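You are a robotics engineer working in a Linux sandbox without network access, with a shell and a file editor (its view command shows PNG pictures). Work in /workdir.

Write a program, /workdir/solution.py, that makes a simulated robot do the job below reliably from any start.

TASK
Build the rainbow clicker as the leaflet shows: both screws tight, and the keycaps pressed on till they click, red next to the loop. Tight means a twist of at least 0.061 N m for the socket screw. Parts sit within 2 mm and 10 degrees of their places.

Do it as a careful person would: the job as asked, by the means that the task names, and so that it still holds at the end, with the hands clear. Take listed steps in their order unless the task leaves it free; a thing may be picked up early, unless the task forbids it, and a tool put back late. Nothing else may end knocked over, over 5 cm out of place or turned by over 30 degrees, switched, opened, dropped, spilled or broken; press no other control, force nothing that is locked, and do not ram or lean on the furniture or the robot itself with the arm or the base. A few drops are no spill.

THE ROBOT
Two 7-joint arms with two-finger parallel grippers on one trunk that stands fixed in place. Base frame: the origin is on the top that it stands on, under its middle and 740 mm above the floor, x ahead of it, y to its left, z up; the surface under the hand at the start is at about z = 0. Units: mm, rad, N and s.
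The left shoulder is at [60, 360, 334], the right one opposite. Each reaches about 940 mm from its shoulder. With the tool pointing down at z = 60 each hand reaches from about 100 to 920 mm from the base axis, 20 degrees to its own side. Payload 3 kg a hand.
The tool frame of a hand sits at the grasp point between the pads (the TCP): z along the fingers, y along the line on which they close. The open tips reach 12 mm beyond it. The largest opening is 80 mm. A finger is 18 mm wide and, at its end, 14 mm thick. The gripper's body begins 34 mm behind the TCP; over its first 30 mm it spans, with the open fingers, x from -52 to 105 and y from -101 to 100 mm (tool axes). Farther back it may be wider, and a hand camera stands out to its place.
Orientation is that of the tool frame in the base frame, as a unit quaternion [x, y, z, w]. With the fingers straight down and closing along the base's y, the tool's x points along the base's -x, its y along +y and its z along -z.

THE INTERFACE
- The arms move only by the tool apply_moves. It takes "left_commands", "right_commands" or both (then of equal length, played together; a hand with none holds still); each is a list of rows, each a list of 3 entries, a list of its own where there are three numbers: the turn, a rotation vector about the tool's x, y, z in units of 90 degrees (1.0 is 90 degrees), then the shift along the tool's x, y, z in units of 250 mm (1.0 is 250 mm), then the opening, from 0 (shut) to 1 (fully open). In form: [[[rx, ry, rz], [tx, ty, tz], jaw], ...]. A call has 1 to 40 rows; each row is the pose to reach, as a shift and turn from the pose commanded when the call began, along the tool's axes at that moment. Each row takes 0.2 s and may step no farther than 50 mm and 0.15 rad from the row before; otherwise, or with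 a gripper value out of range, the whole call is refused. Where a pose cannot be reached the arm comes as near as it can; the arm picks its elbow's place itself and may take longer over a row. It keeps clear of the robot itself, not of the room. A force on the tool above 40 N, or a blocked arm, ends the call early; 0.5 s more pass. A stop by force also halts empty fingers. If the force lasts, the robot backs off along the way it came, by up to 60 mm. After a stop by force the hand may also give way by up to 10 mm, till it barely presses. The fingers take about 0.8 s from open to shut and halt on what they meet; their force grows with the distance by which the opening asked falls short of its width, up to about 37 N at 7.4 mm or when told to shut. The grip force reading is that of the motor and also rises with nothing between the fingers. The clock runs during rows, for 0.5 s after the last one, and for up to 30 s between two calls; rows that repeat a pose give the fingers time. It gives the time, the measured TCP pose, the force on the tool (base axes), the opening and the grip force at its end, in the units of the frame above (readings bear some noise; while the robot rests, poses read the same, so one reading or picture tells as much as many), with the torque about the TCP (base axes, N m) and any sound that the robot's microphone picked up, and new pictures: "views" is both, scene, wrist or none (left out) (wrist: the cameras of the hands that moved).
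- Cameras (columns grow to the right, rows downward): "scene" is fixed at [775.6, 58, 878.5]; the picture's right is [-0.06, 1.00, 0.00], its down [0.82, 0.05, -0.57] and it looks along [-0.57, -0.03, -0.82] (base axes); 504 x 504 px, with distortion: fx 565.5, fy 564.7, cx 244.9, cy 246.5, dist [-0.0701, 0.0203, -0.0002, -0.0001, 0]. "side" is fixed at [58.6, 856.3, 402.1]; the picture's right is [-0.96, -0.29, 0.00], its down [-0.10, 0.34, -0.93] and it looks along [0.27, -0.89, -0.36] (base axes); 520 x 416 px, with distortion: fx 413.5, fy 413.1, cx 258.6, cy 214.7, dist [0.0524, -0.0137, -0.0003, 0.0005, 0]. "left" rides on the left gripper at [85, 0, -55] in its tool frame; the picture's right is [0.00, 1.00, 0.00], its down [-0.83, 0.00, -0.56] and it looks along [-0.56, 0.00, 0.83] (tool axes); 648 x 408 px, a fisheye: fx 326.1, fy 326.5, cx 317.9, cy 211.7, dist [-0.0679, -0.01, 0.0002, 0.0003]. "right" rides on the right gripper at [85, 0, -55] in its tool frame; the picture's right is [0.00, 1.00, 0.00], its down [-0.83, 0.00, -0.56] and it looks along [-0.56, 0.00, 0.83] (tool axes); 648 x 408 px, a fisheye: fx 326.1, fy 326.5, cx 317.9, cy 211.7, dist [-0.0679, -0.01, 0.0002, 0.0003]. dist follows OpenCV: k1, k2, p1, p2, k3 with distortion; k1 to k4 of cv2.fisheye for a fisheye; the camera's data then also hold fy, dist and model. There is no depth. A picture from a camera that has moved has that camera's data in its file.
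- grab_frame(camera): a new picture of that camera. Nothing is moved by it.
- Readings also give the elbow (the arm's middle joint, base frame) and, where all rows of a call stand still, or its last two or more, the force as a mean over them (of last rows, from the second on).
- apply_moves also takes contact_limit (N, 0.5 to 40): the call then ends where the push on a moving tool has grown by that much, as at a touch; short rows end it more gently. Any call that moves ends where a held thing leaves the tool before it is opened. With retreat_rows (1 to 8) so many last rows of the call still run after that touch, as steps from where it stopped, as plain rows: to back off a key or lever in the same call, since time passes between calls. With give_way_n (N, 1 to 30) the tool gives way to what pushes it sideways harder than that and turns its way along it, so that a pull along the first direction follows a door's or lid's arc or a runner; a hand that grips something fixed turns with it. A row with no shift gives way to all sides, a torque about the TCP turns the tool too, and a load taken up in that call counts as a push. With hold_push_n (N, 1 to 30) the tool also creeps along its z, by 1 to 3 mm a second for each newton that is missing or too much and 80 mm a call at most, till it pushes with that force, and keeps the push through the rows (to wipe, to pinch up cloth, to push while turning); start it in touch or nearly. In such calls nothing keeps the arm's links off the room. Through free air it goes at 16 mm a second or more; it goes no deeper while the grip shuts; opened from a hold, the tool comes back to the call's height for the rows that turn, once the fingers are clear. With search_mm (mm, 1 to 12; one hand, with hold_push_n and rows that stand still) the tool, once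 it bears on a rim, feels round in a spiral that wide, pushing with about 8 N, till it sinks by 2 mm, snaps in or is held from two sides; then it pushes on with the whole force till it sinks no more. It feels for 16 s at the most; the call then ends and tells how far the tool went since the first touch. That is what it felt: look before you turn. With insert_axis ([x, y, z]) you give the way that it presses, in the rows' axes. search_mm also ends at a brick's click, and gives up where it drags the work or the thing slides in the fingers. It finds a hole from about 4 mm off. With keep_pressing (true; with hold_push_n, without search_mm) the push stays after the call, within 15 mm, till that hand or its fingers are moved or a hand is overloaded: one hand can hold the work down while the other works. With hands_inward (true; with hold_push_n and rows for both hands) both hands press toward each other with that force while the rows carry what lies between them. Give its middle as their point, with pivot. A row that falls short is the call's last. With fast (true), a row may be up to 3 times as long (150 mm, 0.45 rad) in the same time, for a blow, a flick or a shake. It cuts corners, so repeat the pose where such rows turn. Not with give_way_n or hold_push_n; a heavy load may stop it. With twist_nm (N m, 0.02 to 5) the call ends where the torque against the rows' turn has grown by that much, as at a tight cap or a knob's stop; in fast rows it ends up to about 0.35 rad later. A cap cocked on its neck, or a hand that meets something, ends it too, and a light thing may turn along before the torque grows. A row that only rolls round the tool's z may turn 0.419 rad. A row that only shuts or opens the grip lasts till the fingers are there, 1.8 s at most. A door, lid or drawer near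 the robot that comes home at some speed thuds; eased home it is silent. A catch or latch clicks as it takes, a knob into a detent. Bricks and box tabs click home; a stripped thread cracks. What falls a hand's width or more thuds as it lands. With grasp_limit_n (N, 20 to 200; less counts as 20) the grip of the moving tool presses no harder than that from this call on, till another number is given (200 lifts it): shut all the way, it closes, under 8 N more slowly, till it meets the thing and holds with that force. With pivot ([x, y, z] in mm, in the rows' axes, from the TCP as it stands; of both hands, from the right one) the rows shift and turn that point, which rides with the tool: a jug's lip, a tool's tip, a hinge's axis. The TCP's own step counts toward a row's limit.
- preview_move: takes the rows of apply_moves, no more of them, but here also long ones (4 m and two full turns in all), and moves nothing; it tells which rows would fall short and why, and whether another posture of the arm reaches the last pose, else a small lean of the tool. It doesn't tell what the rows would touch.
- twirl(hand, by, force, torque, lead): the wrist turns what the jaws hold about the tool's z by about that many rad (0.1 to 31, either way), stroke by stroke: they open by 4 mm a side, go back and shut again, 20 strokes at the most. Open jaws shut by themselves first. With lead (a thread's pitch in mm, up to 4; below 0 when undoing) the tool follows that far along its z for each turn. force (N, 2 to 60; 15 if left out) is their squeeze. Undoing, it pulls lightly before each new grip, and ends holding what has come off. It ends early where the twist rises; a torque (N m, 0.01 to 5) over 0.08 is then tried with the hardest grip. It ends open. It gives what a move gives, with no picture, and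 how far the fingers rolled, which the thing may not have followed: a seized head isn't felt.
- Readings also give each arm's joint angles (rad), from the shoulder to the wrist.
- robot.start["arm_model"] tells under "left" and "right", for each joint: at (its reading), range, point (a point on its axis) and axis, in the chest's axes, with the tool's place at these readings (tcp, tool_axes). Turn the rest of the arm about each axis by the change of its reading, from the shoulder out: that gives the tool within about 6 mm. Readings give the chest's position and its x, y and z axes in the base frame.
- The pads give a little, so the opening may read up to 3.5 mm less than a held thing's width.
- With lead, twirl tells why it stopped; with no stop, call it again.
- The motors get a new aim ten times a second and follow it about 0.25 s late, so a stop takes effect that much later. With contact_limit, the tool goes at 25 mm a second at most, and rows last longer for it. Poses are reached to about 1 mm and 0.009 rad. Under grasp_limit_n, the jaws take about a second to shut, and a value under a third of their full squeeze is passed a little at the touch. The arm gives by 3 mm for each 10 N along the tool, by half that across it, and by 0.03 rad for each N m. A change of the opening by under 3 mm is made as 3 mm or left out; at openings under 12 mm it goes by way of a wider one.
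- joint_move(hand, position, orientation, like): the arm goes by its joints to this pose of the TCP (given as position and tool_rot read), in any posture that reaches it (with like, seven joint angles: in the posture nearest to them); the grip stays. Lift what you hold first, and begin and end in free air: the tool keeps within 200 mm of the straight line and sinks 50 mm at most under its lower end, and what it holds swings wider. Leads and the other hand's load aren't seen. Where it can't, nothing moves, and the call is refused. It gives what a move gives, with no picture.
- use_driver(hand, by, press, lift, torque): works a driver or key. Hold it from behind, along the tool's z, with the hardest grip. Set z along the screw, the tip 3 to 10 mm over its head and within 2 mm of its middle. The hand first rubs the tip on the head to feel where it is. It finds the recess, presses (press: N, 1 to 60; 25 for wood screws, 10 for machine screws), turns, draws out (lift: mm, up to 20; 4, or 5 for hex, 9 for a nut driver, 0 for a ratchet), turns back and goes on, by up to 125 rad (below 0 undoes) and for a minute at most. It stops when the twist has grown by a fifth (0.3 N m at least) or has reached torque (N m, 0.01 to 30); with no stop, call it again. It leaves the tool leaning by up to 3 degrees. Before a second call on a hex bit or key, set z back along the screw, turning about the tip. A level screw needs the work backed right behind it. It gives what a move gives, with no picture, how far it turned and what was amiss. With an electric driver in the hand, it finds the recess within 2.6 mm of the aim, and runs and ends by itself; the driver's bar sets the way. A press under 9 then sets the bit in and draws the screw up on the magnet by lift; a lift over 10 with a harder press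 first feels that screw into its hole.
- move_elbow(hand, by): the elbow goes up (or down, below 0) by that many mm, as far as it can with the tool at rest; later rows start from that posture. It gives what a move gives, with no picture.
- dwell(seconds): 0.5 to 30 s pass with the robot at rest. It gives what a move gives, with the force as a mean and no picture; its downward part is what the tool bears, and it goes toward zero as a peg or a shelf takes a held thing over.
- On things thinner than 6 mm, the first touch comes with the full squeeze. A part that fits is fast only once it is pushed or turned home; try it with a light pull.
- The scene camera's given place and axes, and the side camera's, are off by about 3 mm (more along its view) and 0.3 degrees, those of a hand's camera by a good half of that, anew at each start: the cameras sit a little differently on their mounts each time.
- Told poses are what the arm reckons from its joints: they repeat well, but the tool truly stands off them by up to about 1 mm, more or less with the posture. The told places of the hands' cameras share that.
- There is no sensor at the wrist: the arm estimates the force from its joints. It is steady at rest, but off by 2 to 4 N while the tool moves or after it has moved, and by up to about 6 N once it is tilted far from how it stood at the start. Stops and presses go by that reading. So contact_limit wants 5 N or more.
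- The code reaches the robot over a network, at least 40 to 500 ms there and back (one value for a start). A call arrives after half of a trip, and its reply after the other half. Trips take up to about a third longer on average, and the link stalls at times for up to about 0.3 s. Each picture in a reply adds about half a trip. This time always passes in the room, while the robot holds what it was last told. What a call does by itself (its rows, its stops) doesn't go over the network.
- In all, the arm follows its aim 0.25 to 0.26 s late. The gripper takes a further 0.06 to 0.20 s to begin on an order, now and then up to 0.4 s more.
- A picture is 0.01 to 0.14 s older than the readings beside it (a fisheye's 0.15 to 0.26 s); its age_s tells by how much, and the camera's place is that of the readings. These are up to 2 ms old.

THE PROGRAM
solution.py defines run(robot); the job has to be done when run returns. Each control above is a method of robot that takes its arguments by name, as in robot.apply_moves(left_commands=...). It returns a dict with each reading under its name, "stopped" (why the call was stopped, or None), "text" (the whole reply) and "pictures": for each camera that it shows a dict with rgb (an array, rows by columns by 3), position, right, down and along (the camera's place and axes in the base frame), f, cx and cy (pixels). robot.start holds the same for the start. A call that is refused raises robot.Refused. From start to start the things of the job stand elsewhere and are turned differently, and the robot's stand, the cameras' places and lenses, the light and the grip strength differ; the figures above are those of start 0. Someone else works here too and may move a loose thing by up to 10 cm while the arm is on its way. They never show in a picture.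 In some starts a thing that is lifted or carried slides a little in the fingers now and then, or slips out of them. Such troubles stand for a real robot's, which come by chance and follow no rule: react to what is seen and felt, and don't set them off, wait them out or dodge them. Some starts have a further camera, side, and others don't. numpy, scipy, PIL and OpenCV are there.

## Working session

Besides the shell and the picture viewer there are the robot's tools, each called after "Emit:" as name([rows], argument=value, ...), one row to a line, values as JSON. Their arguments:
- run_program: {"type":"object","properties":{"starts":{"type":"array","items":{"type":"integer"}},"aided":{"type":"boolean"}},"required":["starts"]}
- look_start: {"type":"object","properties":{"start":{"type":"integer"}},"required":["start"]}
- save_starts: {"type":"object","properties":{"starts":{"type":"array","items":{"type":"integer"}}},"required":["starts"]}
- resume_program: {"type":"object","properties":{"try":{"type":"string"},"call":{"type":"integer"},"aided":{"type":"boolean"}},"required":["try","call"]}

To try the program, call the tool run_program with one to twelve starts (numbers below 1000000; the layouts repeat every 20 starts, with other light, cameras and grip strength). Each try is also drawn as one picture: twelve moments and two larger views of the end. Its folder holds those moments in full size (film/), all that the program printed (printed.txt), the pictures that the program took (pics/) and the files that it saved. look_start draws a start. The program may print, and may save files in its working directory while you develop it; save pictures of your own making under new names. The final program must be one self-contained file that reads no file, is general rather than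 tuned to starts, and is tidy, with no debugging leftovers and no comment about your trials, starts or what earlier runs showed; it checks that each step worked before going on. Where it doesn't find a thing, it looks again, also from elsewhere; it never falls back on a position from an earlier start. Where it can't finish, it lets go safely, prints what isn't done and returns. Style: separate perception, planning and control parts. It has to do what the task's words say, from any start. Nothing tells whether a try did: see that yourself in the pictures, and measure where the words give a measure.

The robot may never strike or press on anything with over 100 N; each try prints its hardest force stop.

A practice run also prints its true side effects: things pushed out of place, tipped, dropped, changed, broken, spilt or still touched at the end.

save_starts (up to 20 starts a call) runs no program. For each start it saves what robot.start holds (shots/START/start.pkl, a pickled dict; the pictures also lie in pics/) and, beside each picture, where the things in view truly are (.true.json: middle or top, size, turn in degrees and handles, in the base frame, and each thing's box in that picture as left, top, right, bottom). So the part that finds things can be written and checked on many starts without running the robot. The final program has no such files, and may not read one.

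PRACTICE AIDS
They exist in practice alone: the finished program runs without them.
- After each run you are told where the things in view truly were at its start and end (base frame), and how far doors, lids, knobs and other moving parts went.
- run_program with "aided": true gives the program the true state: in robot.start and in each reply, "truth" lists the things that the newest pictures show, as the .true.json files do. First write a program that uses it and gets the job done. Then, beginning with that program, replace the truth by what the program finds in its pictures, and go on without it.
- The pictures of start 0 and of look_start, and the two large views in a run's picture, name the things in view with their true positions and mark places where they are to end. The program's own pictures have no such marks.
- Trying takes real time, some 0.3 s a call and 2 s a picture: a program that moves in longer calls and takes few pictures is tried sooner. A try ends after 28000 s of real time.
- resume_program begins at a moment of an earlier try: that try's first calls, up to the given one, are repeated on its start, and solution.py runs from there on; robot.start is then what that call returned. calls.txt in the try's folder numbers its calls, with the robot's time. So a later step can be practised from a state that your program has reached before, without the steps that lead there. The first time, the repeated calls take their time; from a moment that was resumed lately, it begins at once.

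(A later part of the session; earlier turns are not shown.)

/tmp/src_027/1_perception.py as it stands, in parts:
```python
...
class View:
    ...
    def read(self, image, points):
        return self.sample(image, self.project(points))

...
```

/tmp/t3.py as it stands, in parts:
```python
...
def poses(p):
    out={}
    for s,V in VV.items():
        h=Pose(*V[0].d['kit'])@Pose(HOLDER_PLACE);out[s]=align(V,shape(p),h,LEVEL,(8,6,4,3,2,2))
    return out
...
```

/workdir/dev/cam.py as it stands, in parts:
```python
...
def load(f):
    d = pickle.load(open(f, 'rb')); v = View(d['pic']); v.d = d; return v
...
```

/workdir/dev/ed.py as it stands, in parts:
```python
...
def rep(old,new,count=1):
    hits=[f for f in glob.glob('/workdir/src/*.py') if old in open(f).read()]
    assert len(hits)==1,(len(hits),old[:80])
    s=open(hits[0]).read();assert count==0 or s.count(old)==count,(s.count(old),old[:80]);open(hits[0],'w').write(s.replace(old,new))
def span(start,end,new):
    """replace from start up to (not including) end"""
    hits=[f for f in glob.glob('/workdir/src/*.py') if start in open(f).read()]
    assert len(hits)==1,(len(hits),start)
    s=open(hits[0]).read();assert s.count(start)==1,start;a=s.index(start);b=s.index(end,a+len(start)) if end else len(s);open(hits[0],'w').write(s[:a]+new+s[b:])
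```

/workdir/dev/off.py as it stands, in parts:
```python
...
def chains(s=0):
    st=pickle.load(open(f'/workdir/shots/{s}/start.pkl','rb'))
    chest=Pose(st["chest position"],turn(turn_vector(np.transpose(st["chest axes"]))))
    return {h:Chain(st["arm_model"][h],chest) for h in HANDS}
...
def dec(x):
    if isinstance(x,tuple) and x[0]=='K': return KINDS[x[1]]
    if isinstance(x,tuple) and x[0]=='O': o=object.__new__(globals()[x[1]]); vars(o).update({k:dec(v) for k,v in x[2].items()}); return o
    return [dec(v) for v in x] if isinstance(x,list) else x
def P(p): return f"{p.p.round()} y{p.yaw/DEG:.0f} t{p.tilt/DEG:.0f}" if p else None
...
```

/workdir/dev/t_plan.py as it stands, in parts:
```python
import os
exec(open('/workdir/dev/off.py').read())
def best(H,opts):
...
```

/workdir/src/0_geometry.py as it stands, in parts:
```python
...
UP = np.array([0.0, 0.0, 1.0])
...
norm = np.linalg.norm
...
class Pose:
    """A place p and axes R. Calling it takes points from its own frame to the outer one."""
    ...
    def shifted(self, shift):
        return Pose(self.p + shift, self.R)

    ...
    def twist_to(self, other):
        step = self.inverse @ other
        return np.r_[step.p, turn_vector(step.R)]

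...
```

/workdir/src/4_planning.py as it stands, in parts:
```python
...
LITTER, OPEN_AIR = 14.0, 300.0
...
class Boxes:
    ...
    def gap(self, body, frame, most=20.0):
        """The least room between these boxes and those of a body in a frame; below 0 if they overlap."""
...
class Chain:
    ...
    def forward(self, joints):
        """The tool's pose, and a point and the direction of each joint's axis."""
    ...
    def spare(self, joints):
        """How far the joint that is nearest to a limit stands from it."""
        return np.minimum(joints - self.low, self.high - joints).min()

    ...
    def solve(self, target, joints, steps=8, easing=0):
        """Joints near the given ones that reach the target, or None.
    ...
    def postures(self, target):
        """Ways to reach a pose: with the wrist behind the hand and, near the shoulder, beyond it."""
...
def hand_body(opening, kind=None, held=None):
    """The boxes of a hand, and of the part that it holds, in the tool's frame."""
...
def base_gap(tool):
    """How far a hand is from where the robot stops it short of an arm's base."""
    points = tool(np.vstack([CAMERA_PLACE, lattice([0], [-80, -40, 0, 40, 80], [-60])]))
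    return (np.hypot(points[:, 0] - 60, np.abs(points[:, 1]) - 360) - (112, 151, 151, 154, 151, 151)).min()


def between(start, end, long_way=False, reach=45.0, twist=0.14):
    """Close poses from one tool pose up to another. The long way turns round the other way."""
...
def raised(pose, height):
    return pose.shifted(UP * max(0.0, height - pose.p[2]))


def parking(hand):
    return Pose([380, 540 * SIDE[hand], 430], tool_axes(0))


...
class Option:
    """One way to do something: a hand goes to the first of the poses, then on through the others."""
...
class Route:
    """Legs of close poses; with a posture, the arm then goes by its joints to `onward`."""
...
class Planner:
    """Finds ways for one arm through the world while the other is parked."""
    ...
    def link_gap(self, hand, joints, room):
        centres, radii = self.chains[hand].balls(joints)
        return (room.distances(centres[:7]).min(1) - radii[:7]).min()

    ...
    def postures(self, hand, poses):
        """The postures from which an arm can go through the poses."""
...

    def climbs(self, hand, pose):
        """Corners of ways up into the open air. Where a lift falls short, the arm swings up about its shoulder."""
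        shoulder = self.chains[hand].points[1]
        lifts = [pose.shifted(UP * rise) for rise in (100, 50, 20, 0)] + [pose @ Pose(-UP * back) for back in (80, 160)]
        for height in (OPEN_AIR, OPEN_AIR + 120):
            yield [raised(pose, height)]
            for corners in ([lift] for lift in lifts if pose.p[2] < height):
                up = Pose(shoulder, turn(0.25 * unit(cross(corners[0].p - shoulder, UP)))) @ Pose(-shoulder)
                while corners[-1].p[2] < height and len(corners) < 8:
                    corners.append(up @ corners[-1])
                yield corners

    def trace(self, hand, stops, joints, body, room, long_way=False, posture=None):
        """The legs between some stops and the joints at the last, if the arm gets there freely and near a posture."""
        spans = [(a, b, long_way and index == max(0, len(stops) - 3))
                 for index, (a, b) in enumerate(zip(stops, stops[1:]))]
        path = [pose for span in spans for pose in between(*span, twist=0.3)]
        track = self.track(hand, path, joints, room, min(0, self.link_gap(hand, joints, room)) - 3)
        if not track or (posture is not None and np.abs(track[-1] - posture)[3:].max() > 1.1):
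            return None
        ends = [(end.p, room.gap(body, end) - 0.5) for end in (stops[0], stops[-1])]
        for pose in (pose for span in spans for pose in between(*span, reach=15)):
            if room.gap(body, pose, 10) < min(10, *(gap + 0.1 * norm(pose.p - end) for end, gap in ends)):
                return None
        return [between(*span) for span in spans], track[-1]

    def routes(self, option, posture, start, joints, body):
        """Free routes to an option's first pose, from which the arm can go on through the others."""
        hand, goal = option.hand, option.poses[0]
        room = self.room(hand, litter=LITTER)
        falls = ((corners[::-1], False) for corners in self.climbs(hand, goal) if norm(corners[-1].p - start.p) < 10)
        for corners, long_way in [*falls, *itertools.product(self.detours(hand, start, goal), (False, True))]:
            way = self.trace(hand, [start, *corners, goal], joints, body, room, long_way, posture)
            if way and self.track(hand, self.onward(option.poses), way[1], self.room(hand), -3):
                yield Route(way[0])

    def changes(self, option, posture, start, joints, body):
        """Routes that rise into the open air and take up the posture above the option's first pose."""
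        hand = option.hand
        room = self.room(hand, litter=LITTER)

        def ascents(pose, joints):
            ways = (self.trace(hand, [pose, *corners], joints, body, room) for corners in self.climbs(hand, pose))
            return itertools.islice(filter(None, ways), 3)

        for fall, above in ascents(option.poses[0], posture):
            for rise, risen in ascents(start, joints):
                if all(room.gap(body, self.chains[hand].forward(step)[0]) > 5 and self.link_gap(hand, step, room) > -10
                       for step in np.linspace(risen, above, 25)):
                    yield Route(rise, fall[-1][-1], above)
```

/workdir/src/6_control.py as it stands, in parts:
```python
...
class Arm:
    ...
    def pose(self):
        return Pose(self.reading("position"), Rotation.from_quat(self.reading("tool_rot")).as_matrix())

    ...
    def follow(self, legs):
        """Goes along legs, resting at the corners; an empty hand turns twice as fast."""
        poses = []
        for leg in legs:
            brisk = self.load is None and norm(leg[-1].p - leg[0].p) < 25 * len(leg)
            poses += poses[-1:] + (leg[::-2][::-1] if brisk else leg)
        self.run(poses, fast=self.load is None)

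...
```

```bash
cd /workdir && cat dev/hooks.py dev/off.py dev/sm.py dev/rs.py dev/ed.py dev/dv.py dev/fv.py
```

```text
# ---- practice hooks
import pickle, time, sys, traceback
np.set_printoptions(precision=2, suppress=True, linewidth=200)
_log = open('log.txt', 'w'); _S = dict(t=0., n=0, truth=None, t0=time.time(), job=None)
def log(*a): print(f"{_S['t']:6.1f}", *[round(float(x), 2) if isinstance(x, (float, np.floating)) else x for x in a], file=_log, flush=True)
def P(p): return f"{p.p.round(2)} y{p.yaw/DEG:.1f} t{p.tilt/DEG:.1f}" if p else None
def hook(cls, name):
    def deco(f):
        g = getattr(cls, name) if cls else globals()[name]
        w = lambda *a, **k: f(g, *a, **k)
        setattr(cls, name, w) if cls else globals().__setitem__(name, w)
    return deco
@hook(Arm, 'play')
def _(f, s, *a, **k):
    r = f(s, *a, **k); _S['t'] = s.reply['time_s']
    if (r and 'torque' not in r) or s.reply.get('heard'): log('   STOP' if r else '   HEARD', s.hand, r and r.split('hand): ')[-1].split('; the comm')[0], s.reply.get('heard'), s.reading('contact_force'), s.width)
    return r
@hook(Arm, 'look')
def _(f, s):
    if _S['t'] - _S.get('begun', 1e9) > 520: raise TimeoutError
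    v = f(s); v.n = _S['n']; _S['n'] += 1; v.truth = _S['truth'] = s.reply.get('truth'); w = _S['job'].world
    pickle.dump(dict(pic=v.picture, hand=s.hand, p=s.pose.p, R=s.pose.R, width=s.width, mount=s.mount, gains=s.gains, truth=v.truth, t=_S['t'],
                     kit=w and (w.kit.p, w.kit.R), case=w and (w.case.p, w.case.R), q=s.joints, held=s.load and (s.load.kind.name, s.load.held.p, s.load.held.R)), open(f'v{v.n:03d}.pkl', 'wb'))
    return v
@hook(Arm, 'can_pass')
def _(f, s, poses):
    g = s.robot.preview_move; box = []
    class Spy:
        Refused = s.robot.Refused
        def preview_move(_, **k):
            try: box.append(g(**k))
            except Exception as e: box.append(dict(text=repr(e))); raise
            return box[-1]
    real = s.robot; s.robot = Spy()
    try: r = f(s, poses)
    finally: s.robot = real
    if not r: log('   preview no', s.hand, P(poses[-1]), len(poses[::-(len(poses) // 20 + 1)]), box[-1]['text'].split('(', 1)[-1][:90].replace('\n', ' ').replace('the arm would meet the ', ''))
    return r
@hook(Arm, 'change_posture')
def _(f, s, target, q):
    q0 = s.joints; r = f(s, target, q); _S['t'] = s.reply['time_s']; log('   posture', s.hand, r, q0, q, s.joints); return r
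@hook(Pilot, 'take')
def _(f, s, options, what, *x):
    t = time.process_time(); o, a = f(s, options, what, *x); t = time.process_time() - t
    if not what.startswith(('see the kit', 'park', 'see the table')) or t > 3: log('  take', what, o.hand, f'c{o.cost:.0f}', P(o.poses[-1]), a.joints.round(1), f'cpu{t:.1f}')
    return o, a
@hook(Scout, '__init__')
def _(f, s, robot): f(s, robot); _S['job'] = s
_old = Setback.__init__
def _new(s, *a): _old(s, *a); log('SETBACK', *a, f"v{_S['n']-1}")
Setback.__init__ = _new
def T(kind, place):
    nm = {'switch': 'key switch', 'screw': 'socket screw', 'screwdriver': 'hex screwdriver', 'top plate': 'top plate'}.get(kind.name, 'keycap')
    ts = [t for t in _S['truth'] or [] if t['name'] == nm]
    if not ts: return ''
    t = min(ts, key=lambda t: norm(place - t['centre'])); return f"TRUE {(t['centre'] - place).round(1)} y{t['yaw']} t{t['tilt']}"
def C(kind, pose): return pose(UP * (kind.corners[:, 2].max() + kind.corners[:, 2].min()) / 2)
@hook(None, 'fit_part')
def _(f, views, kind, place, world):
    r = f(views, kind, place, world); log('  fit', kind.name, [v.n for v in views], P(r[0]), f's{r[1]:.2f}', r[2], T(kind, C(kind, r[0]))); return r
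@hook(Scout, 'learn_table')
def _(f, s):
    f(s); log('kit', P(s.world.kit), ' '.join(f'{p.kind.name[:3]}{p.place[:2].round()}{p.backing:.2f}' for p in s.world.parts))
_last = {}
@hook(None, 'align')
def _(f, views, shape, pose, *a, **k):
    r = f(views, shape, pose, *a, **k); fr = sys._getframe(2).f_code.co_name
    fr = sys._getframe(3).f_code.co_name if fr == 'refit' else fr
    if fr not in ('fit_part', 'examine', '<listcomp>', 'fit_plate', 'fit_driver'):
        kind = next((k for k in [SWITCH, SCREW, TOP_PLATE, DRIVER] + CAPS if k.shape is shape), None)
        log('   ', fr, f'v{views[-1].n}', 'd', ((r.p - pose.p) @ views[-1].tool.levelled().R), (pose.twist_to(r)[3:] / DEG).round(1), f'ag{agreement(views, shape, r)[0]:.2f} es{edge_share(views, shape, r):.2f}', T(kind, C(kind, r)) if kind else '')
        pickle.dump((views[-1].n, fr, shape.solids, shape.marks, shape.pitch, r.p, r.R), open('fits.pkl', 'ab'))
    return r
@hook(None, 'fit_driver')
def _(f, v, e):
    r = f(v, e); log('    fit_driver', f'v{v.n}', r and ((r.p - e.p) @ v.tool.levelled().R, (e.twist_to(r)[3:] / DEG).round(1), T(DRIVER, C(DRIVER, r)))); return r
@hook(Arm, 'press')
def _(f, s, depth):
    z = s.pose.p[2]; r = f(s, depth); log('    press', depth, 'went', z - s.pose.p[2], 'to', s.pose.p[2] - _S['job'].world.kit.p[2], s.reading('contact_force'), s.width); return r
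@hook(Arm, 'grip')
def _(f, s, o):
    f(s, o)
    if o == 0: log('    grip', s.width, s.reading('contact_force'), s.reading('finger_force'))
KINDS = {k.name: k for k in [SWITCH, SCREW, TOP_PLATE, DRIVER] + CAPS}
def enc(x):
    if isinstance(x, Kind): return ('K', x.name)
    if isinstance(x, (Pose, Box, Part, World)): return ('O', type(x).__name__, {k: enc(v) for k, v in vars(x).items()})
    return [enc(v) for v in x] if isinstance(x, list) else x
def dec(x):
    if isinstance(x, tuple) and x[0] == 'K': return KINDS[x[1]]
    if isinstance(x, tuple) and x[0] == 'O': o = object.__new__(globals()[x[1]]); vars(o).update({k: dec(v) for k, v in x[2].items()}); return o
    return [dec(v) for v in x] if isinstance(x, list) else x
@hook(Job, 'attempt')
def _(f, s, step, **k):
    n = _S['step'] = _S.get('step', -1) + 1; arg = getattr(step, 'args', [''])[-1]
    _S['t'] = max(a.reply['time_s'] for a in s.arms.values())
    log('STEP', n, getattr(step, 'func', step).__name__, getattr(arg, 'name', arg), f"real {time.time() - _S['t0']:.0f}")
    if s.world: pickle.dump(dict(step=n, t=_S['t'], world=enc(s.world), loop=s.loop_side, active=s.pilot.active, arms={h: (a.mount, a.gains, a.opening, bool(a.load)) for h, a in s.arms.items()}), open(f's{n}.pkl', 'wb'))
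    _S['begun'] = _S['t']
    try: return f(s, step, **k)
    except Exception as e:
        log('GIVEUP', repr(e)); _S['begun'] = 1e9; _S['bad'] = _S.get('bad', 0) + 1; print('GIVEUP', n)
        if not isinstance(e, (Setback, TimeoutError)): log(traceback.format_exc())
        if _S['bad'] > 2: raise SystemExit
        for _ in range(3):
            with suppress(Setback):
                s.recover(None)
                if s.loaded: s.put_down(s.loaded)
                break
RESUME = None
@hook(Job, 'steps')
def _(f, s):
    steps = list(f(s))
    if RESUME:
        d = pickle.loads(RESUME[0]); s.world = dec(d['world']); s.loop_side = d['loop']; s.surveys = 1; _S['step'] = d['step'] - 1
        pl = Planner(s.chains, s.world); s.handling, s.pilot = Handling(pl), Pilot(s.arms, pl, d['active'])
        for h, (m, g, o, l) in d['arms'].items():
            a = s.arms[h]; a.mount, a.gains, a.opening = m, g, o; a.load = next(p for p in s.world.parts if p.held) if l else None
        steps = steps[d['step']:RESUME[1]]
    return steps
@hook(None, 'run')
def _(f, robot):
    try: f(robot)
    except BaseException as e: log(traceback.format_exc()); print('CRASH', repr(e)[:150])
@hook(Scout, 'feel_case')
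def _(f, s, hand):
    r = f(s, hand); log('  felt', hand, r, 'case z', s.world.case.p[2]); return r
@hook(None, 'loop_side')
def _(f, views, case):
    log('  loop', [round(edge_share(views, LOOP, case @ Pose([111 * side, 0, 0])), 2) for side in (-1, 1)]); return f(views, case)
@hook(Arm, 'spin')
def _(f, s, tip, angles, **k):
    c = _S['job'].world.case; a = c.inverse(s.pose(tip)); F = s.reading('contact_force'); y = s.pose; t = s.reading('torque')[2]
    r = f(s, tip, angles, **k)
    if 'twist_nm' in k: log('    spin', a.round(1), F[2], '->', c.inverse(s.pose(tip)).round(1), s.reading('contact_force').round(), 'tw', t, s.reading('torque')[2], 'by', s.turned_from(y), 'STOP' * r)
    return r
@hook(Job, 'feel_tip')
def _(f, s, arm, *a):
    h = arm.load.held; f(s, arm, *a); log('    tip', h.p, '->', arm.load.held.p)
@hook(Arm, 'raise_elbow')
def _(f, s):
    q = s.joints; f(s); log('   elbow', q, s.joints)
exec(open('/workdir/dev/dv.py').read())
sys.path.insert(0,'/workdir/dev')
from census import census
def chains(s=0):
    st=pickle.load(open(f'/workdir/shots/{s}/start.pkl','rb'))
    chest=Pose(st["chest position"],turn(turn_vector(np.transpose(st["chest axes"]))))
    return {h:Chain(st["arm_model"][h],chest) for h in HANDS}
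KINDS={k.name:k for k in [SWITCH,SCREW,TOP_PLATE,DRIVER]+CAPS}
def dec(x):
    if isinstance(x,tuple) and x[0]=='K': return KINDS[x[1]]
    if isinstance(x,tuple) and x[0]=='O': o=object.__new__(globals()[x[1]]); vars(o).update({k:dec(v) for k,v in x[2].items()}); return o
    return [dec(v) for v in x] if isinstance(x,list) else x
def P(p): return f"{p.p.round()} y{p.yaw/DEG:.0f} t{p.tilt/DEG:.0f}" if p else None
def synth(s):
    T=census()[s];by=lambda n:[t for t in T if n in t['name']]
    d=by('top plate')[0];kit=Pose([*d['centre'][:2],d['centre'][2]+3],leaning(d['yaw']*DEG))@Pose(-PLATE_REST);tb=kit.p[2]-8
    L=by('leaflet');lf=Pose([*kit([0,270,0])[:2],tb],leaning(0,LEAFLET_LEAN))
    if L:
        R=leaning(wrap(L[0]['yaw']*DEG,np.pi/2),LEAFLET_LEAN);lf=Pose(np.array(L[0]['centre'])-R[:,2]*152,R)
    cl=[Box(Pose([*t['centre'][:2],0]),(-90,-90,tb),(90,90,70),3) for t in by('shirt')][:2]
    w=World(kit,lf,cl);w.parts=[Part(TOP_PLATE,kit@Pose(PLATE_REST),measured=True,flat=True),Part(DRIVER,w.holder,measured=True,flat=True)]
    for nm,ks in(('key switch',[SWITCH]*6),('socket screw',[SCREW]*2),('keycap',CAPS)):
        for t,k in zip(by(nm),ks):
            c=np.array(t['centre']);mid=UP*(k.corners[:,2].max()/2);best=[]
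            for h in np.arange(0,360,90 if t['tilt'] in(0,80,100,123,92) else 15):
                R=leaning((t['yaw']+h)*DEG,t['tilt']*DEG,-h*DEG);p=Pose(c-R@mid,R)
                best.append((min(0,Boxes(w.floors+w.fixtures).gap(Boxes(k.boxes(BASE)),p)+1.5),-h,p))
            p=max(best,key=lambda b:b[:2])[2];flat=min(abs(t['tilt']-r) for r in k.rests)<2
            if flat: p=k.standing(p,w.floor(c))
            w.parts.append(Part(k,p,1,True,flat))
    return w,Handling(Planner(chains(s),w))
# summary of runs: sm.py 023
import sys,glob,re
for d in sorted(glob.glob(f'/workdir/runs/{sys.argv[1]}*'),key=lambda d:int(d.split('start')[1])):
    out=[];
    for l in open(d+'/log.txt'):
        w=l.split()
        if len(w)>2 and w[1]=='STEP': out.append(f'|{w[2]}'+(f'@{float(w[0]):.0f}' if w[2] in('1','7','10','13','19') else ''))
        elif 'SETBACK' in l and 'way to take' not in l:
            m=l.split('SETBACK')[1].strip();m=re.sub(r'the \w+ arm was stopped: stopped in row \d+ \(\w+ hand\): ','',m);m=re.sub(r'\(the readings.*?\)|; the commanded.*one|the force on the tool passed its limit|the ','',m);(out.append(f'[{m}]') if not any(o.startswith('['+m.rsplit(' v',1)[0]) for o in out[max([i for i,o in enumerate(out) if o[0]=='|']+[0]):]) else out.append('+'))
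        elif 'take get at' in l: out.append('g')
        elif 'GIVEUP' in l: out.append('GIVEUP')
        elif 'Error' in l: out.append(l.strip()[:100])
    print(d.split('_')[1],''.join(out))
# usage: rs.py try step [end]  -> builds solution.py for resuming, prints the call number
import sys,pickle,os
d='/workdir/runs/'+sys.argv[1];raw=open(f'{d}/s{sys.argv[2]}.pkl','rb').read();t=pickle.loads(raw)['t']
open('/tmp/resume.py','w').write(f'RESUME=({raw!r},{sys.argv[3] if len(sys.argv)>3 else None})\n')
os.system('/workdir/build.sh dev/hooks.py /tmp/resume.py '+' '.join(sys.argv[4:]))
L=[l.split() for l in open(d+'/calls.txt') if l[0].isdigit()]
print(t,[l for l in L if abs(float(l[1])-t)<.3])
import glob
def rep(old,new,count=1):
    hits=[f for f in glob.glob('/workdir/src/*.py') if old in open(f).read()]
    assert len(hits)==1,(len(hits),old[:80])
    s=open(hits[0]).read();assert count==0 or s.count(old)==count,(s.count(old),old[:80]);open(hits[0],'w').write(s.replace(old,new))
def span(start,end,new):
    """replace from start up to (not including) end"""
    hits=[f for f in glob.glob('/workdir/src/*.py') if start in open(f).read()]
    assert len(hits)==1,(len(hits),start)
    s=open(hits[0]).read();assert s.count(start)==1,start;a=s.index(start);b=s.index(end,a+len(start)) if end else len(s);open(hits[0],'w').write(s[:a]+new+s[b:])
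import glob,pickle,sys,time
exec(compile(''.join(open(f).read() for f in sorted(glob.glob('/workdir/src/*.py'))),'sol','exec'))
np.set_printoptions(precision=2,suppress=True,linewidth=170)
def old(f):
    d=pickle.load(open(f,'rb'));v=View(d['pic'],d['hand'],Pose(d['p'],d['R']),d['width']);v.d=d;return v
def save(im,f='/workdir/pics/a.png'): im=np.clip(im,0,255).astype(np.uint8);cv2.imwrite(f,np.ascontiguousarray(im[...,::-1]) if im.ndim==3 else im)
def mont(ims,c):
    ims=list(ims)+[ims[0]*0]*(-len(ims)%c);save(np.vstack([np.hstack(ims[i:i+c]) for i in range(0,len(ims),c)]))
def drawbox(im,v,b,col=(255,0,0)):
    P=b.points()
    for i in range(8):
        for k in (1,2,4):
            if not i&k: cv2.polylines(im,[np.int32(v.project(np.linspace(P[i],P[i|k],12)))],False,col)
def crop(v,c,items=(),r=18,n=240,text='',gain=True):
    uv=v.project(c);h=r*v.scale(c);k=n/(2*h);M=np.float32([[k,0,n/2-k*uv[0]],[0,k,n/2-k*uv[1]]])
    im=cv2.warpAffine(v.rgb,M,(n,n),flags=cv2.INTER_CUBIC)
    if gain: im=im*min(3,200/np.percentile(im,97))
    im=np.clip(im,0,255).astype(np.uint8)
    for sh,p in items:
        for _,_,px,_ in sh.lines(v,p,sh.hulls(v,p)):
            for q in px: cv2.circle(im,tuple(np.int32(np.round((q-uv)*k+n/2))),1,(255,0,255),-1)
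    cv2.putText(im,text,(2,12),0,.42,(255,255,0));return im
def ld(d,n):
    x=pickle.load(open(f'{d}/v{n:03d}.pkl','rb'));v=View(x['pic'],x['hand'],Pose(x['p'],x['R']),x['width']);v.correct(x['mount'],x['gains']);v.d=x;v.n=n;return v
def wld(d,n):
    x=ld(d,n).d;kit=Pose(*x['kit']);cal={}
    for f in sorted(glob.glob(d+'/v*.pkl'))[::-1]:
        y=pickle.load(open(f,'rb'));cal.setdefault(y['hand'],(y['mount'],y['gains']))
        if len(cal)==2:break
    V=[ld(d,k) for k in range(2*len(SURVEY))]
    for v in V:v.correct(*cal[v.hand])
    return World(kit,find_leaflet(V,kit),find_cloths(V,kit)),V
MID={'switch':9.3,'screw':8.5}
# usage: fv.py run cols scale [crop=x0,y0,x1,y1] n n n   (n or run:n)
exec(open('dev/dv.py').read())
a=sys.argv[1:];run,cols,sc=a[0],int(a[1]),float(a[2]);a=a[3:];box=(0,0,648,408)
if a[0].startswith('crop='): box=tuple(map(int,a[0][5:].split(',')));a=a[1:]
ims=[]
for x in a:
    d,n=x.split(':') if ':' in x else ('',x); d='runs/'+run+(f'_start{d}' if d else '');n=int(n);v=ld(d,n);F=[]
    try:
        f=open(d+'/fits.pkl','rb')
        while 1: F.append(pickle.load(f))
    except (EOFError,FileNotFoundError): pass
    im=v.rgb[box[1]:box[3],box[0]:box[2]];im=im*min(2.5,215/np.percentile(im,97))
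    im=np.clip(cv2.resize(im,None,fx=sc,fy=sc,interpolation=cv2.INTER_CUBIC),0,255).astype(np.uint8)
    for m,fr,so,ma,pi,p,R in F:
        if m==n:
            sh=Shape();sh.solids,sh.marks,sh.pitch=so,ma,pi;P=Pose(p,R)
            for _,_,px,_ in sh.lines(v,P,sh.hulls(v,P)):
                for q in px: cv2.circle(im,tuple(np.int32(np.round((q-box[:2]+.5)*sc-.5))),int(sc>1.5),(255,255,0) if 'case' in fr else (255,0,255),-1)
    cv2.putText(im,x,(2,14),0,.5,(255,0,0));ims.append(im)
mont(ims,cols)
```

```bash
cd /workdir && cat > /tmp/t7.py <<'E'
exec(open('/workdir/dev/off.py').read())
import os,collections
bad=n=0;t0=time.time();why=collections.Counter();shown=0;B=[]
for d in sorted(glob.glob('/workdir/runs/027_start*')):
    if not os.path.exists(d+'/s2.pkl'): continue
    s=int(d.split('start')[1]);w=dec(pickle.load(open(d+'/s2.pkl','rb'))['world']);pl=Planner(chains(s),w)
    for f in sorted(glob.glob(d+'/v*.pkl'))[8:110]:
        x=pickle.load(open(f,'rb'));h=x['hand'];o=Option(0,h,[parking(h)]);q=next(pl.postures(h,o.poses));st=Pose(x['p'],x['R']);b=hand_body(round(x['width']))
        r=next(pl.changes(o,q,st,x['q'],b),None);n+=1
        if r: continue
        room=pl.room(h,litter=LITTER)
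        A=[a for a in (pl.trace(h,[st,*c],x['q'],b,room) for c in pl.climbs(h,st)) if a]
        if not A: k='noascent';info=''
        else:
            k='swing';qs=np.linspace(A[0][1],q,25)
            info=(round(min(room.gap(b,pl.chains[h].forward(u)[0]) for u in qs)),round(min(pl.link_gap(h,u,room) for u in qs)),round(min(pl.chains[h].forward(u)[0].p[2] for u in qs)))
        why[k]+=1;B.append((d,f))
        if why[k]%5==1: print(s,f[-7:-4],h,P(st),x['q'].round(1),k,len(A),info,base_gap(st).round(1))
print(why,n,time.time()-t0);pickle.dump(B,open('/tmp/B.pkl','wb'))
E
python /tmp/t7.py
```

```text
0 032 right [205. 394.  41.] y-5 t151 [ 1.   1.3  0.6  0.9 -0.1  1.2 -1.8] noascent 0  19.8
0 038 right [ 285. -185.   72.] y90 t180 [-0.   0.4  0.9  2.6  2.3 -0.4  0. ] noascent 0  76.7
0 045 right [ 290. -214.   71.] y30 t180 [ 0.1  0.3  0.6  2.6  2.6 -0.3  0.6] noascent 0  118.9
0 053 right [ 296. -182.   71.] y120 t180 [-0.1  0.4  0.9  2.6  2.3 -0.4 -0.5] noascent 0  64.8
0 059 right [ 268. -175.   72.] y30 t180 [ 0.   0.4  0.9  2.6  2.3 -0.4  1.1] noascent 0  121.6
0 066 right [ 290. -214.   71.] y30 t180 [ 0.1  0.3  0.6  2.6  2.6 -0.3  0.6] noascent 0  118.8
0 073 right [ 296. -182.   72.] y120 t180 [-0.1  0.4  0.9  2.6  2.3 -0.4 -0.5] noascent 0  65.4
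0 079 right [ 285. -166.   52.] y30 t180 [ 0.4  0.4  0.5  2.5  2.6 -0.3  0.9] noascent 0  141.3
0 086 right [ 251. -119.   65.] y0 t165 [ 1.7  0.3 -0.5  2.6  2.6 -0.2  1.7] noascent 0  87.4
0 092 right [ 285. -145.   72.] y-90 t180 [ 0.2  0.4  0.7  2.5  2.5 -0.4 -3.3] noascent 0  108.0
1 022 right [251.  53.  61.] y88 t180 [ 0.8  0.3  0.3  2.5 -0.3  0.3 -3.3] noascent 0  172.7
1 081 right [203. -10.  59.] y87 t180 [ 0.7  0.2  0.4  2.8 -0.4  0.2 -3.2] noascent 0  208.6
10 038 left [395.  11.  65.] y30 t180 [-0.2  0.6  0.9  2.4 -0.9  0.6 -1.2] swing 14 (4, 76, 210) 255.4
10 041 left [243.  70.  57.] y94 t180 [ 0.   0.2  0.8  2.8 -0.8  0.2  0.1] noascent 0  159.5
13 024 right [254.  78.  60.] y90 t180 [ 0.5  0.4  0.6  2.4 -0.6  0.4 -3.1] noascent 0  152.9
18 046 right [ 371. -189.   46.] y44 t180 [ 0.1  0.2  0.3  2.8 -0.5  0.1 -3. ] noascent 0  191.6
18 094 left [ 363. -338.  140.] y157 t177 [ 0.8  1.   0.6  1.2 -0.6  1.1  1. ] swing 2 (-3, 33, 300) 117.4
9 022 right [254.  88.  63.] y90 t180 [ 0.4  0.5  0.7  2.4 -0.7  0.5 -3. ] noascent 0  144.1
9 055 right [344.  22.  45.] y89 t180 [ 0.4  0.4  0.4  2.4 -0.5  0.4 -3.4] noascent 0  243.0
Counter({'noascent': 85, 'swing': 8}) 562 20.824373960494995
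```

```bash
cd /workdir && cat > /tmp/t8.py <<'E'
exec(open('/workdir/dev/off.py').read())
for s,n in ((0,32),(0,38),(1,22),(10,41)):
    d=f'/workdir/runs/027_start{s}';w=dec(pickle.load(open(d+'/s2.pkl','rb'))['world']);pl=Planner(chains(s),w)
    x=pickle.load(open(d+f'/v{n:03d}.pkl','rb'));h=x['hand'];st=Pose(x['p'],x['R']);b=hand_body(round(x['width']));room=pl.room(h,litter=LITTER);ch=pl.chains[h]
    print(s,n,x['q'],x['width'],room.gap(b,st),ch.forward(x['q'])[0].twist_to(st))
    for c in list(pl.climbs(h,st))[:7]:
        stops=[st,*c];path=[p for a,bb in zip(stops,stops[1:]) for p in between(a,bb,twist=0.3)]
        q=x['q'];msg='ok'
        for i,p in enumerate(path):
            r=ch.solve(p,q)
            if r is None or ch.spare(r)<0.03 or np.abs(r-q).max()>0.6: msg=f'fail {i}/{len(path)} {q} {r}';break
            q=r
        print('  ',P(c[-1]),msg,round(min(map(base_gap,path))),[round(room.gap(b,p),1) for p in path[:4]])
E
python /tmp/t8.py
```

```text
0 32 [ 0.98  1.32  0.6   0.87 -0.1   1.17 -1.8 ] 31.8 2.1385084673047032 [-0.43  0.1  -0.01  0.   -0.   -0.  ]
   [205. 394. 300.] y-5 t151 ok 20 [np.float64(2.1), 20.0, 20.0, 20.0]
   [210. 418. 337.] y2 t149 ok 20 [np.float64(2.1), np.float64(11.2), 20.0, 20.0]
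   [209. 416. 489.] y9 t142 ok 20 [np.float64(2.1), np.float64(2.1), 20.0, 20.0]
   [212. 431. 462.] y9 t142 ok 20 [np.float64(2.1), np.float64(5.4), 20.0, 20.0]
   [214. 440. 445.] y9 t142 ok 20 [np.float64(2.1), np.float64(0.3), 20.0, 20.0]
   [251. 421. 309.] y2 t150 ok 39 [np.float64(-13.8), np.float64(3.2), 20.0, 20.0]
   [287. 401. 378.] y2 t150 fail 3/9 [ 0.94  1.24  0.62  0.73 -0.09  1.4  -1.81] None 39 [np.float64(-13.8), np.float64(3.2), 20.0, 20.0]
0 38 [-0.03  0.38  0.89  2.6   2.34 -0.41  0.01] 80.0 20.0 [-0.43 -0.92  0.17  0.   -0.   -0.  ]
   [ 285. -185.  300.] y90 t180 fail 1/6 [-0.27  0.31  1.1   2.58  2.52 -0.5  -0.2 ] [-0.53  0.23  1.32  2.55  2.72 -0.58 -0.41] 77 [20.0, 20.0, 20.0, 20.0]
   [ 318. -158.  328.] y93 t152 fail 1/7 [-0.24  0.32  1.07  2.59  2.5  -0.49 -0.17] [-0.46  0.25  1.26  2.56  2.67 -0.56 -0.36] 77 [20.0, 20.0, 20.0, 20.0]
   [ 338. -143.  373.] y98 t137 fail 2/8 [-0.34  0.29  1.17  2.57  2.58 -0.52 -0.26] [-0.77  0.12  1.53  2.55  2.86 -0.49 -0.58] 77 [20.0, 20.0, 20.0, 20.0]
   [ 354. -130.  351.] y98 t137 fail 3/10 [-0.52  0.16  1.32  2.56  2.7  -0.42 -0.39] [-1.12  0.09  1.87  2.54  2.86 -0.4  -0.58] 77 [20.0, 20.0, 20.0, 20.0]
   [ 365. -122.  336.] y98 t137 fail 4/10 [-0.55  0.12  1.34  2.54  2.72 -0.36 -0.42] [-1.33  0.13  2.13  2.55  2.7  -0.36 -0.39] 77 [20.0, 20.0, 20.0, 20.0]
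   [ 326. -152.  311.] y93 t152 fail 1/6 [-0.28  0.31  1.11  2.58  2.53 -0.5  -0.21] None 77 [20.0, 20.0, 20.0, 20.0]
   [ 298. -174.  306.] y91 t166 fail 1/6 [-0.28  0.31  1.11  2.58  2.53 -0.5  -0.21] None 77 [20.0, 20.0, 20.0, 20.0]
1 22 [ 0.79  0.33  0.29  2.53 -0.31  0.31 -3.3 ] 22.0 18.518807462699943 [ 0.47  0.1  -0.44 -0.   -0.   -0.  ]
   [251.  53. 300.] y88 t180 fail 4/6 [ 0.66 -0.12  0.48  2.52  0.08  0.73 -3.59] [ 0.67 -0.2   0.47  2.48  0.12  0.85 -3.62] 173 [20.0, 20.0, 20.0, 20.0]
   [263.  77. 401.] y90 t151 fail 4/9 [ 0.67 -0.08  0.47  2.56  0.06  0.57 -3.57] [ 0.68 -0.17  0.47  2.56  0.13  0.57 -3.63] 162 [20.0, 20.0, 20.0, 20.0]
   [273.  99. 357.] y90 t151 fail 5/8 [ 0.68 -0.1   0.47  2.55  0.09  0.43 -3.6 ] None 154 [20.0, 20.0, 20.0, 20.0]
   [279. 112. 330.] y90 t151 fail 5/7 [ 0.68 -0.11  0.47  2.55  0.12  0.35 -3.61] None 145 [20.0, 20.0, 20.0, 20.0]
   [283. 121. 313.] y90 t151 fail 5/7 [ 0.67 -0.04  0.47  2.55  0.04  0.3  -3.56] [ 0.69 -0.14  0.47  2.54  0.16  0.3  -3.64] 139 [np.float64(18.5), 20.0, 20.0, 20.0]
   [266.  86. 383.] y90 t151 fail 4/8 [ 0.67 -0.11  0.48  2.56  0.1   0.51 -3.6 ] [ 0.69 -0.19  0.46  2.55  0.16  0.51 -3.65] 159 [20.0, 20.0, 20.0, 20.0]
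   [256.  65. 337.] y88 t166 fail 4/7 [ 0.66 -0.13  0.48  2.52  0.08  0.74 -3.59] [ 0.68 -0.23  0.47  2.52  0.15  0.74 -3.64] 173 [20.0, 20.0, 20.0, 20.0]
10 41 [ 0.02  0.24  0.78  2.82 -0.82  0.23  0.09] 21.8 20.0 [-0.04  0.1   0.04 -0.    0.   -0.  ]
   [243.  70. 300.] y94 t180 fail 0/6 [ 0.02  0.24  0.78  2.82 -0.82  0.23  0.09] [-0.87  0.11  1.78  2.89 -0.34  0.3  -0.25] 159 [20.0, 20.0, 20.0, 20.0]
   [265.  33. 343.] y91 t152 fail 0/9 [ 0.02  0.24  0.78  2.82 -0.82  0.23  0.09] [-0.54  0.05  1.5   2.89 -0.17  0.26 -0.37] 159 [20.0, 20.0, 20.0, 20.0]
   [276.  16. 402.] y86 t137 fail 1/11 [-0.27  0.12  1.16  2.87 -0.43  0.25 -0.19] [-1.09  0.14  1.99  2.89 -0.39  0.35 -0.22] 159 [20.0, 20.0, 20.0, 20.0]
   [287.  -1. 380.] y86 t137 fail 1/10 [-0.18  0.15  1.05  2.86 -0.54  0.25 -0.11] [-0.93  0.11  1.82  2.88 -0.43  0.24 -0.19] 159 [20.0, 20.0, 20.0, 20.0]
   [294. -12. 365.] y86 t137 fail 2/10 [-0.18  0.13  1.05  2.85 -0.56  0.17 -0.09] [-0.95  0.1   1.84  2.86 -0.45  0.16 -0.17] 159 [20.0, 20.0, 20.0, 20.0]
   [271.  25. 326.] y91 t152 fail 0/8 [ 0.02  0.24  0.78  2.82 -0.82  0.23  0.09] [-0.86  0.1   1.78  2.89 -0.32  0.3  -0.27] 160 [20.0, 20.0, 20.0, 20.0]
   [253.  53. 306.] y93 t166 fail 0/7 [ 0.02  0.24  0.78  2.82 -0.82  0.23  0.09] [-0.86  0.1   1.78  2.89 -0.32  0.3  -0.27] 160 [20.0, 20.0, 20.0, 20.0]
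```

```bash
cd /workdir && python - <<'E'
import sys;sys.path.insert(0,'dev')
from ed import *
span('    def climbs(self, hand, pose):','    def trace(','''    def climbs(self, hand, pose, joints):
        """Corners of ways up into the open air. Where a lift falls short, the arm swings up by its second joint."""
        chain = self.chains[hand]
        lifts = [pose.shifted(UP * rise) for rise in (100, 50, 20, 0)] + [pose @ Pose(-UP * 80)]
        for height in (OPEN_AIR, OPEN_AIR + 120):
            yield [raised(pose, height)]
            for lift in lifts:
                corners, track = [lift], pose.p[2] < height and chain.follow(between(pose, lift), joints)
                while track and corners[-1].p[2] < height and len(corners) < 10:
                    corners.append(chain.forward(track[-1] - 0.2 * len(corners) * np.eye(7)[1])[0])
                if track and corners[-1].p[2] >= height:
                    yield corners

''')
rep('for corners in self.climbs(hand, goal) if norm(corners[-1].p - start.p) < 10)','for corners in self.climbs(hand, goal, posture)\n                 if norm(corners[-1].p - start.p) < 10)')
rep('''            ways = (self.trace(hand, [pose, *corners], joints, body, room) for corners in self.climbs(hand, pose))
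            return itertools.islice(filter(None, ways), 3)''','''            ways = (self.trace(hand, [pose, *corners], joints, body, room)
                    for corners in self.climbs(hand, pose, joints))
            return list(itertools.islice(filter(None, ways), 4))''')
rep('''        for fall, above in ascents(option.poses[0], posture):
            for rise, risen in ascents(start, joints):
                if all(room.gap(body, self.chains[hand].forward(step)[0]) > 5 and self.link_gap(hand, step, room) > -10
                       for step in np.linspace(risen, above, 25)):
                    yield Route(rise, fall[-1][-1], above)''','''        for (fall, above), (rise, risen) in itertools.product(ascents(option.poses[0], posture), ascents(start, joints)):
            if all(room.gap(body, self.chains[hand].forward(step)[0]) > 5 and self.link_gap(hand, step, room) > -10
                   for step in np.linspace(risen, above, 25)):
                yield Route(rise, fall[-1][-1], above)''')
E
sed -i 's/pl.climbs(h,st)/pl.climbs(h,st,x["q"])/; s/why\[k\]%5==1/why[k]%2==1/' /tmp/t7.py; python /tmp/t7.py
```

```text
0 032 right [205. 394.  41.] y-5 t151 [ 1.   1.3  0.6  0.9 -0.1  1.2 -1.8] noascent 0  19.8
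1 035 left [174.  75.  40.] y-132 t180 [-1.  -0.3  2.5  2.8  1.2  0.2  1.2] noascent 0  87.2
18 090 left [ 362. -335.  135.] y159 t179 [ 0.7  1.   0.7  1.2 -0.7  1.1  1.1] swing 2 (-4, 35, 300) 116.6
18 094 left [ 363. -338.  140.] y157 t177 [ 0.8  1.   0.6  1.2 -0.6  1.1  1. ] swing 3 (-3, 33, 300) 117.4
18 096 left [ 364. -338.  137.] y157 t177 [ 1.2  0.9  0.   1.3 -0.   1.   0.8] swing 3 (-6, 38, 300) 119.0
9 037 right [253.   8.  62.] y-91 t180 [-1.2 -0.4  2.4  2.6  0.7  0.3 -1. ] noascent 0  217.8
9 042 right [252. -18.  61.] y-91 t180 [-1.2 -0.3  2.4  2.7  0.8  0.3 -1.1] noascent 0  208.5
Counter({'noascent': 7, 'swing': 5}) 562 31.2209210395813
```

```bash
cd /workdir && python dev/sm.py 027 | cut -c1-420; ls runs | tail -30 | tr '\n' ' '; df -h . | tail -1
```

```text
start0 |0|1@119|2|3g[found no way to lay switch down v32]+[found no way to bring switch to its place v35][found no way to park v37][right arm cannot get out of way v37]++++++++++++GIVEUP|4[found no way to bring switch to its place v52][found no way to park v54][right arm cannot get out of way v54]++++++++++++++++++++++GIVEUP|5[found no way to bring switch to its place v79][found no way to park v81][right arm cannot g
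start1 |0|1@112|2|3[found no way to park v27]|4|5[found no way to park v39]ggggg[cannot get switch to lie well v52]gggg+gGIVEUP|6gg|7@916|8g[held thing left tool v87]|9g|10@1189[found no way to park v103][left arm cannot get out of way v103]++++++++++++++++++++++++++GIVEUP|11[found no way to park v103][left arm cannot get out of way v103]++++++++++++++++++++++++++GIVEUP
start6 |0
start9 |0|1@120|2|3|4[found no way to park v34]|5[found no way to park v37]|6[found no way to park v42]g|7@792|8[found no way to park v58]g|9g|10@1117[screw does not turn v83]+[ at 40 N  v85][right arm fell short v86]++++[ at 41 N  v91][screwdriver does not go in v92]GIVEUP+|11GIVEUP|12GIVEUPif _S['t'] - _S.get('begun', 1e9) > 420: raise TimeoutErrorTimeoutError
start10 |0[found no way to park v17]|1@126ggg[found no way to park v28][right arm cannot get out of way v28]|2g|3g|4g[held thing left tool v52]g+|5g[switch is no longer where it was v63]g|6g[switch is no longer where it was v94]GIVEUP|7@1170[held thing left tool v148]|8[found no way to park v156]|9g|10@1507[screw does not turn v177]+[screwdriver does not go in v179]+GIVEUP++|11gg[case is not where it was v247]+GIVEUP
start12 |0[found no way to touch case v17]
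start13 |0[found no way to touch case v17]|1@90|2|3[found no way to bring switch to its place v30]|4|5|6[neither hand can bring switch to its place v45]++++++GIVEUP|7@411|8g|9g|10@673[held thing left tool v74]g[found no way to holder v79]++++++GIVEUP+++|11[found no way to holder v79]++++++GIVEUP
start16 |0[found no way to park v17]
start18 |0|1@128g|2[held thing left tool v28][neither hand can bring switch to its place v28]++++++GIVEUP|3|4g|5[found no way to bring switch to its place v46]|6g|7@754|8|9g|10@1020[ at 40 N  v85]|11[found no way to bring screwdriver to its place v86][screw does not turn v91]+GIVEUP[screwdriver does not go in v93]++|12[left arm fell short v95][found no way to get at screwdriver v105]+++++[cannot get at screwdriver v1
start19 |0[found no way to park v17]
015_start5 016_start0 017_start0 018_start0 019_start0 019_start3 019_start4 020_start3 020_start4 021_start3 022_start4 023_start0 023_start1 023_start3 023_start4 023_start6 023_start9 024_start3 025_start3 026_start12 027_start0 027_start1 027_start10 027_start12 027_start13 027_start16 027_start18 027_start19 027_start6 027_start9 /dev/vda        252G  5.2G   76G   7% /
```

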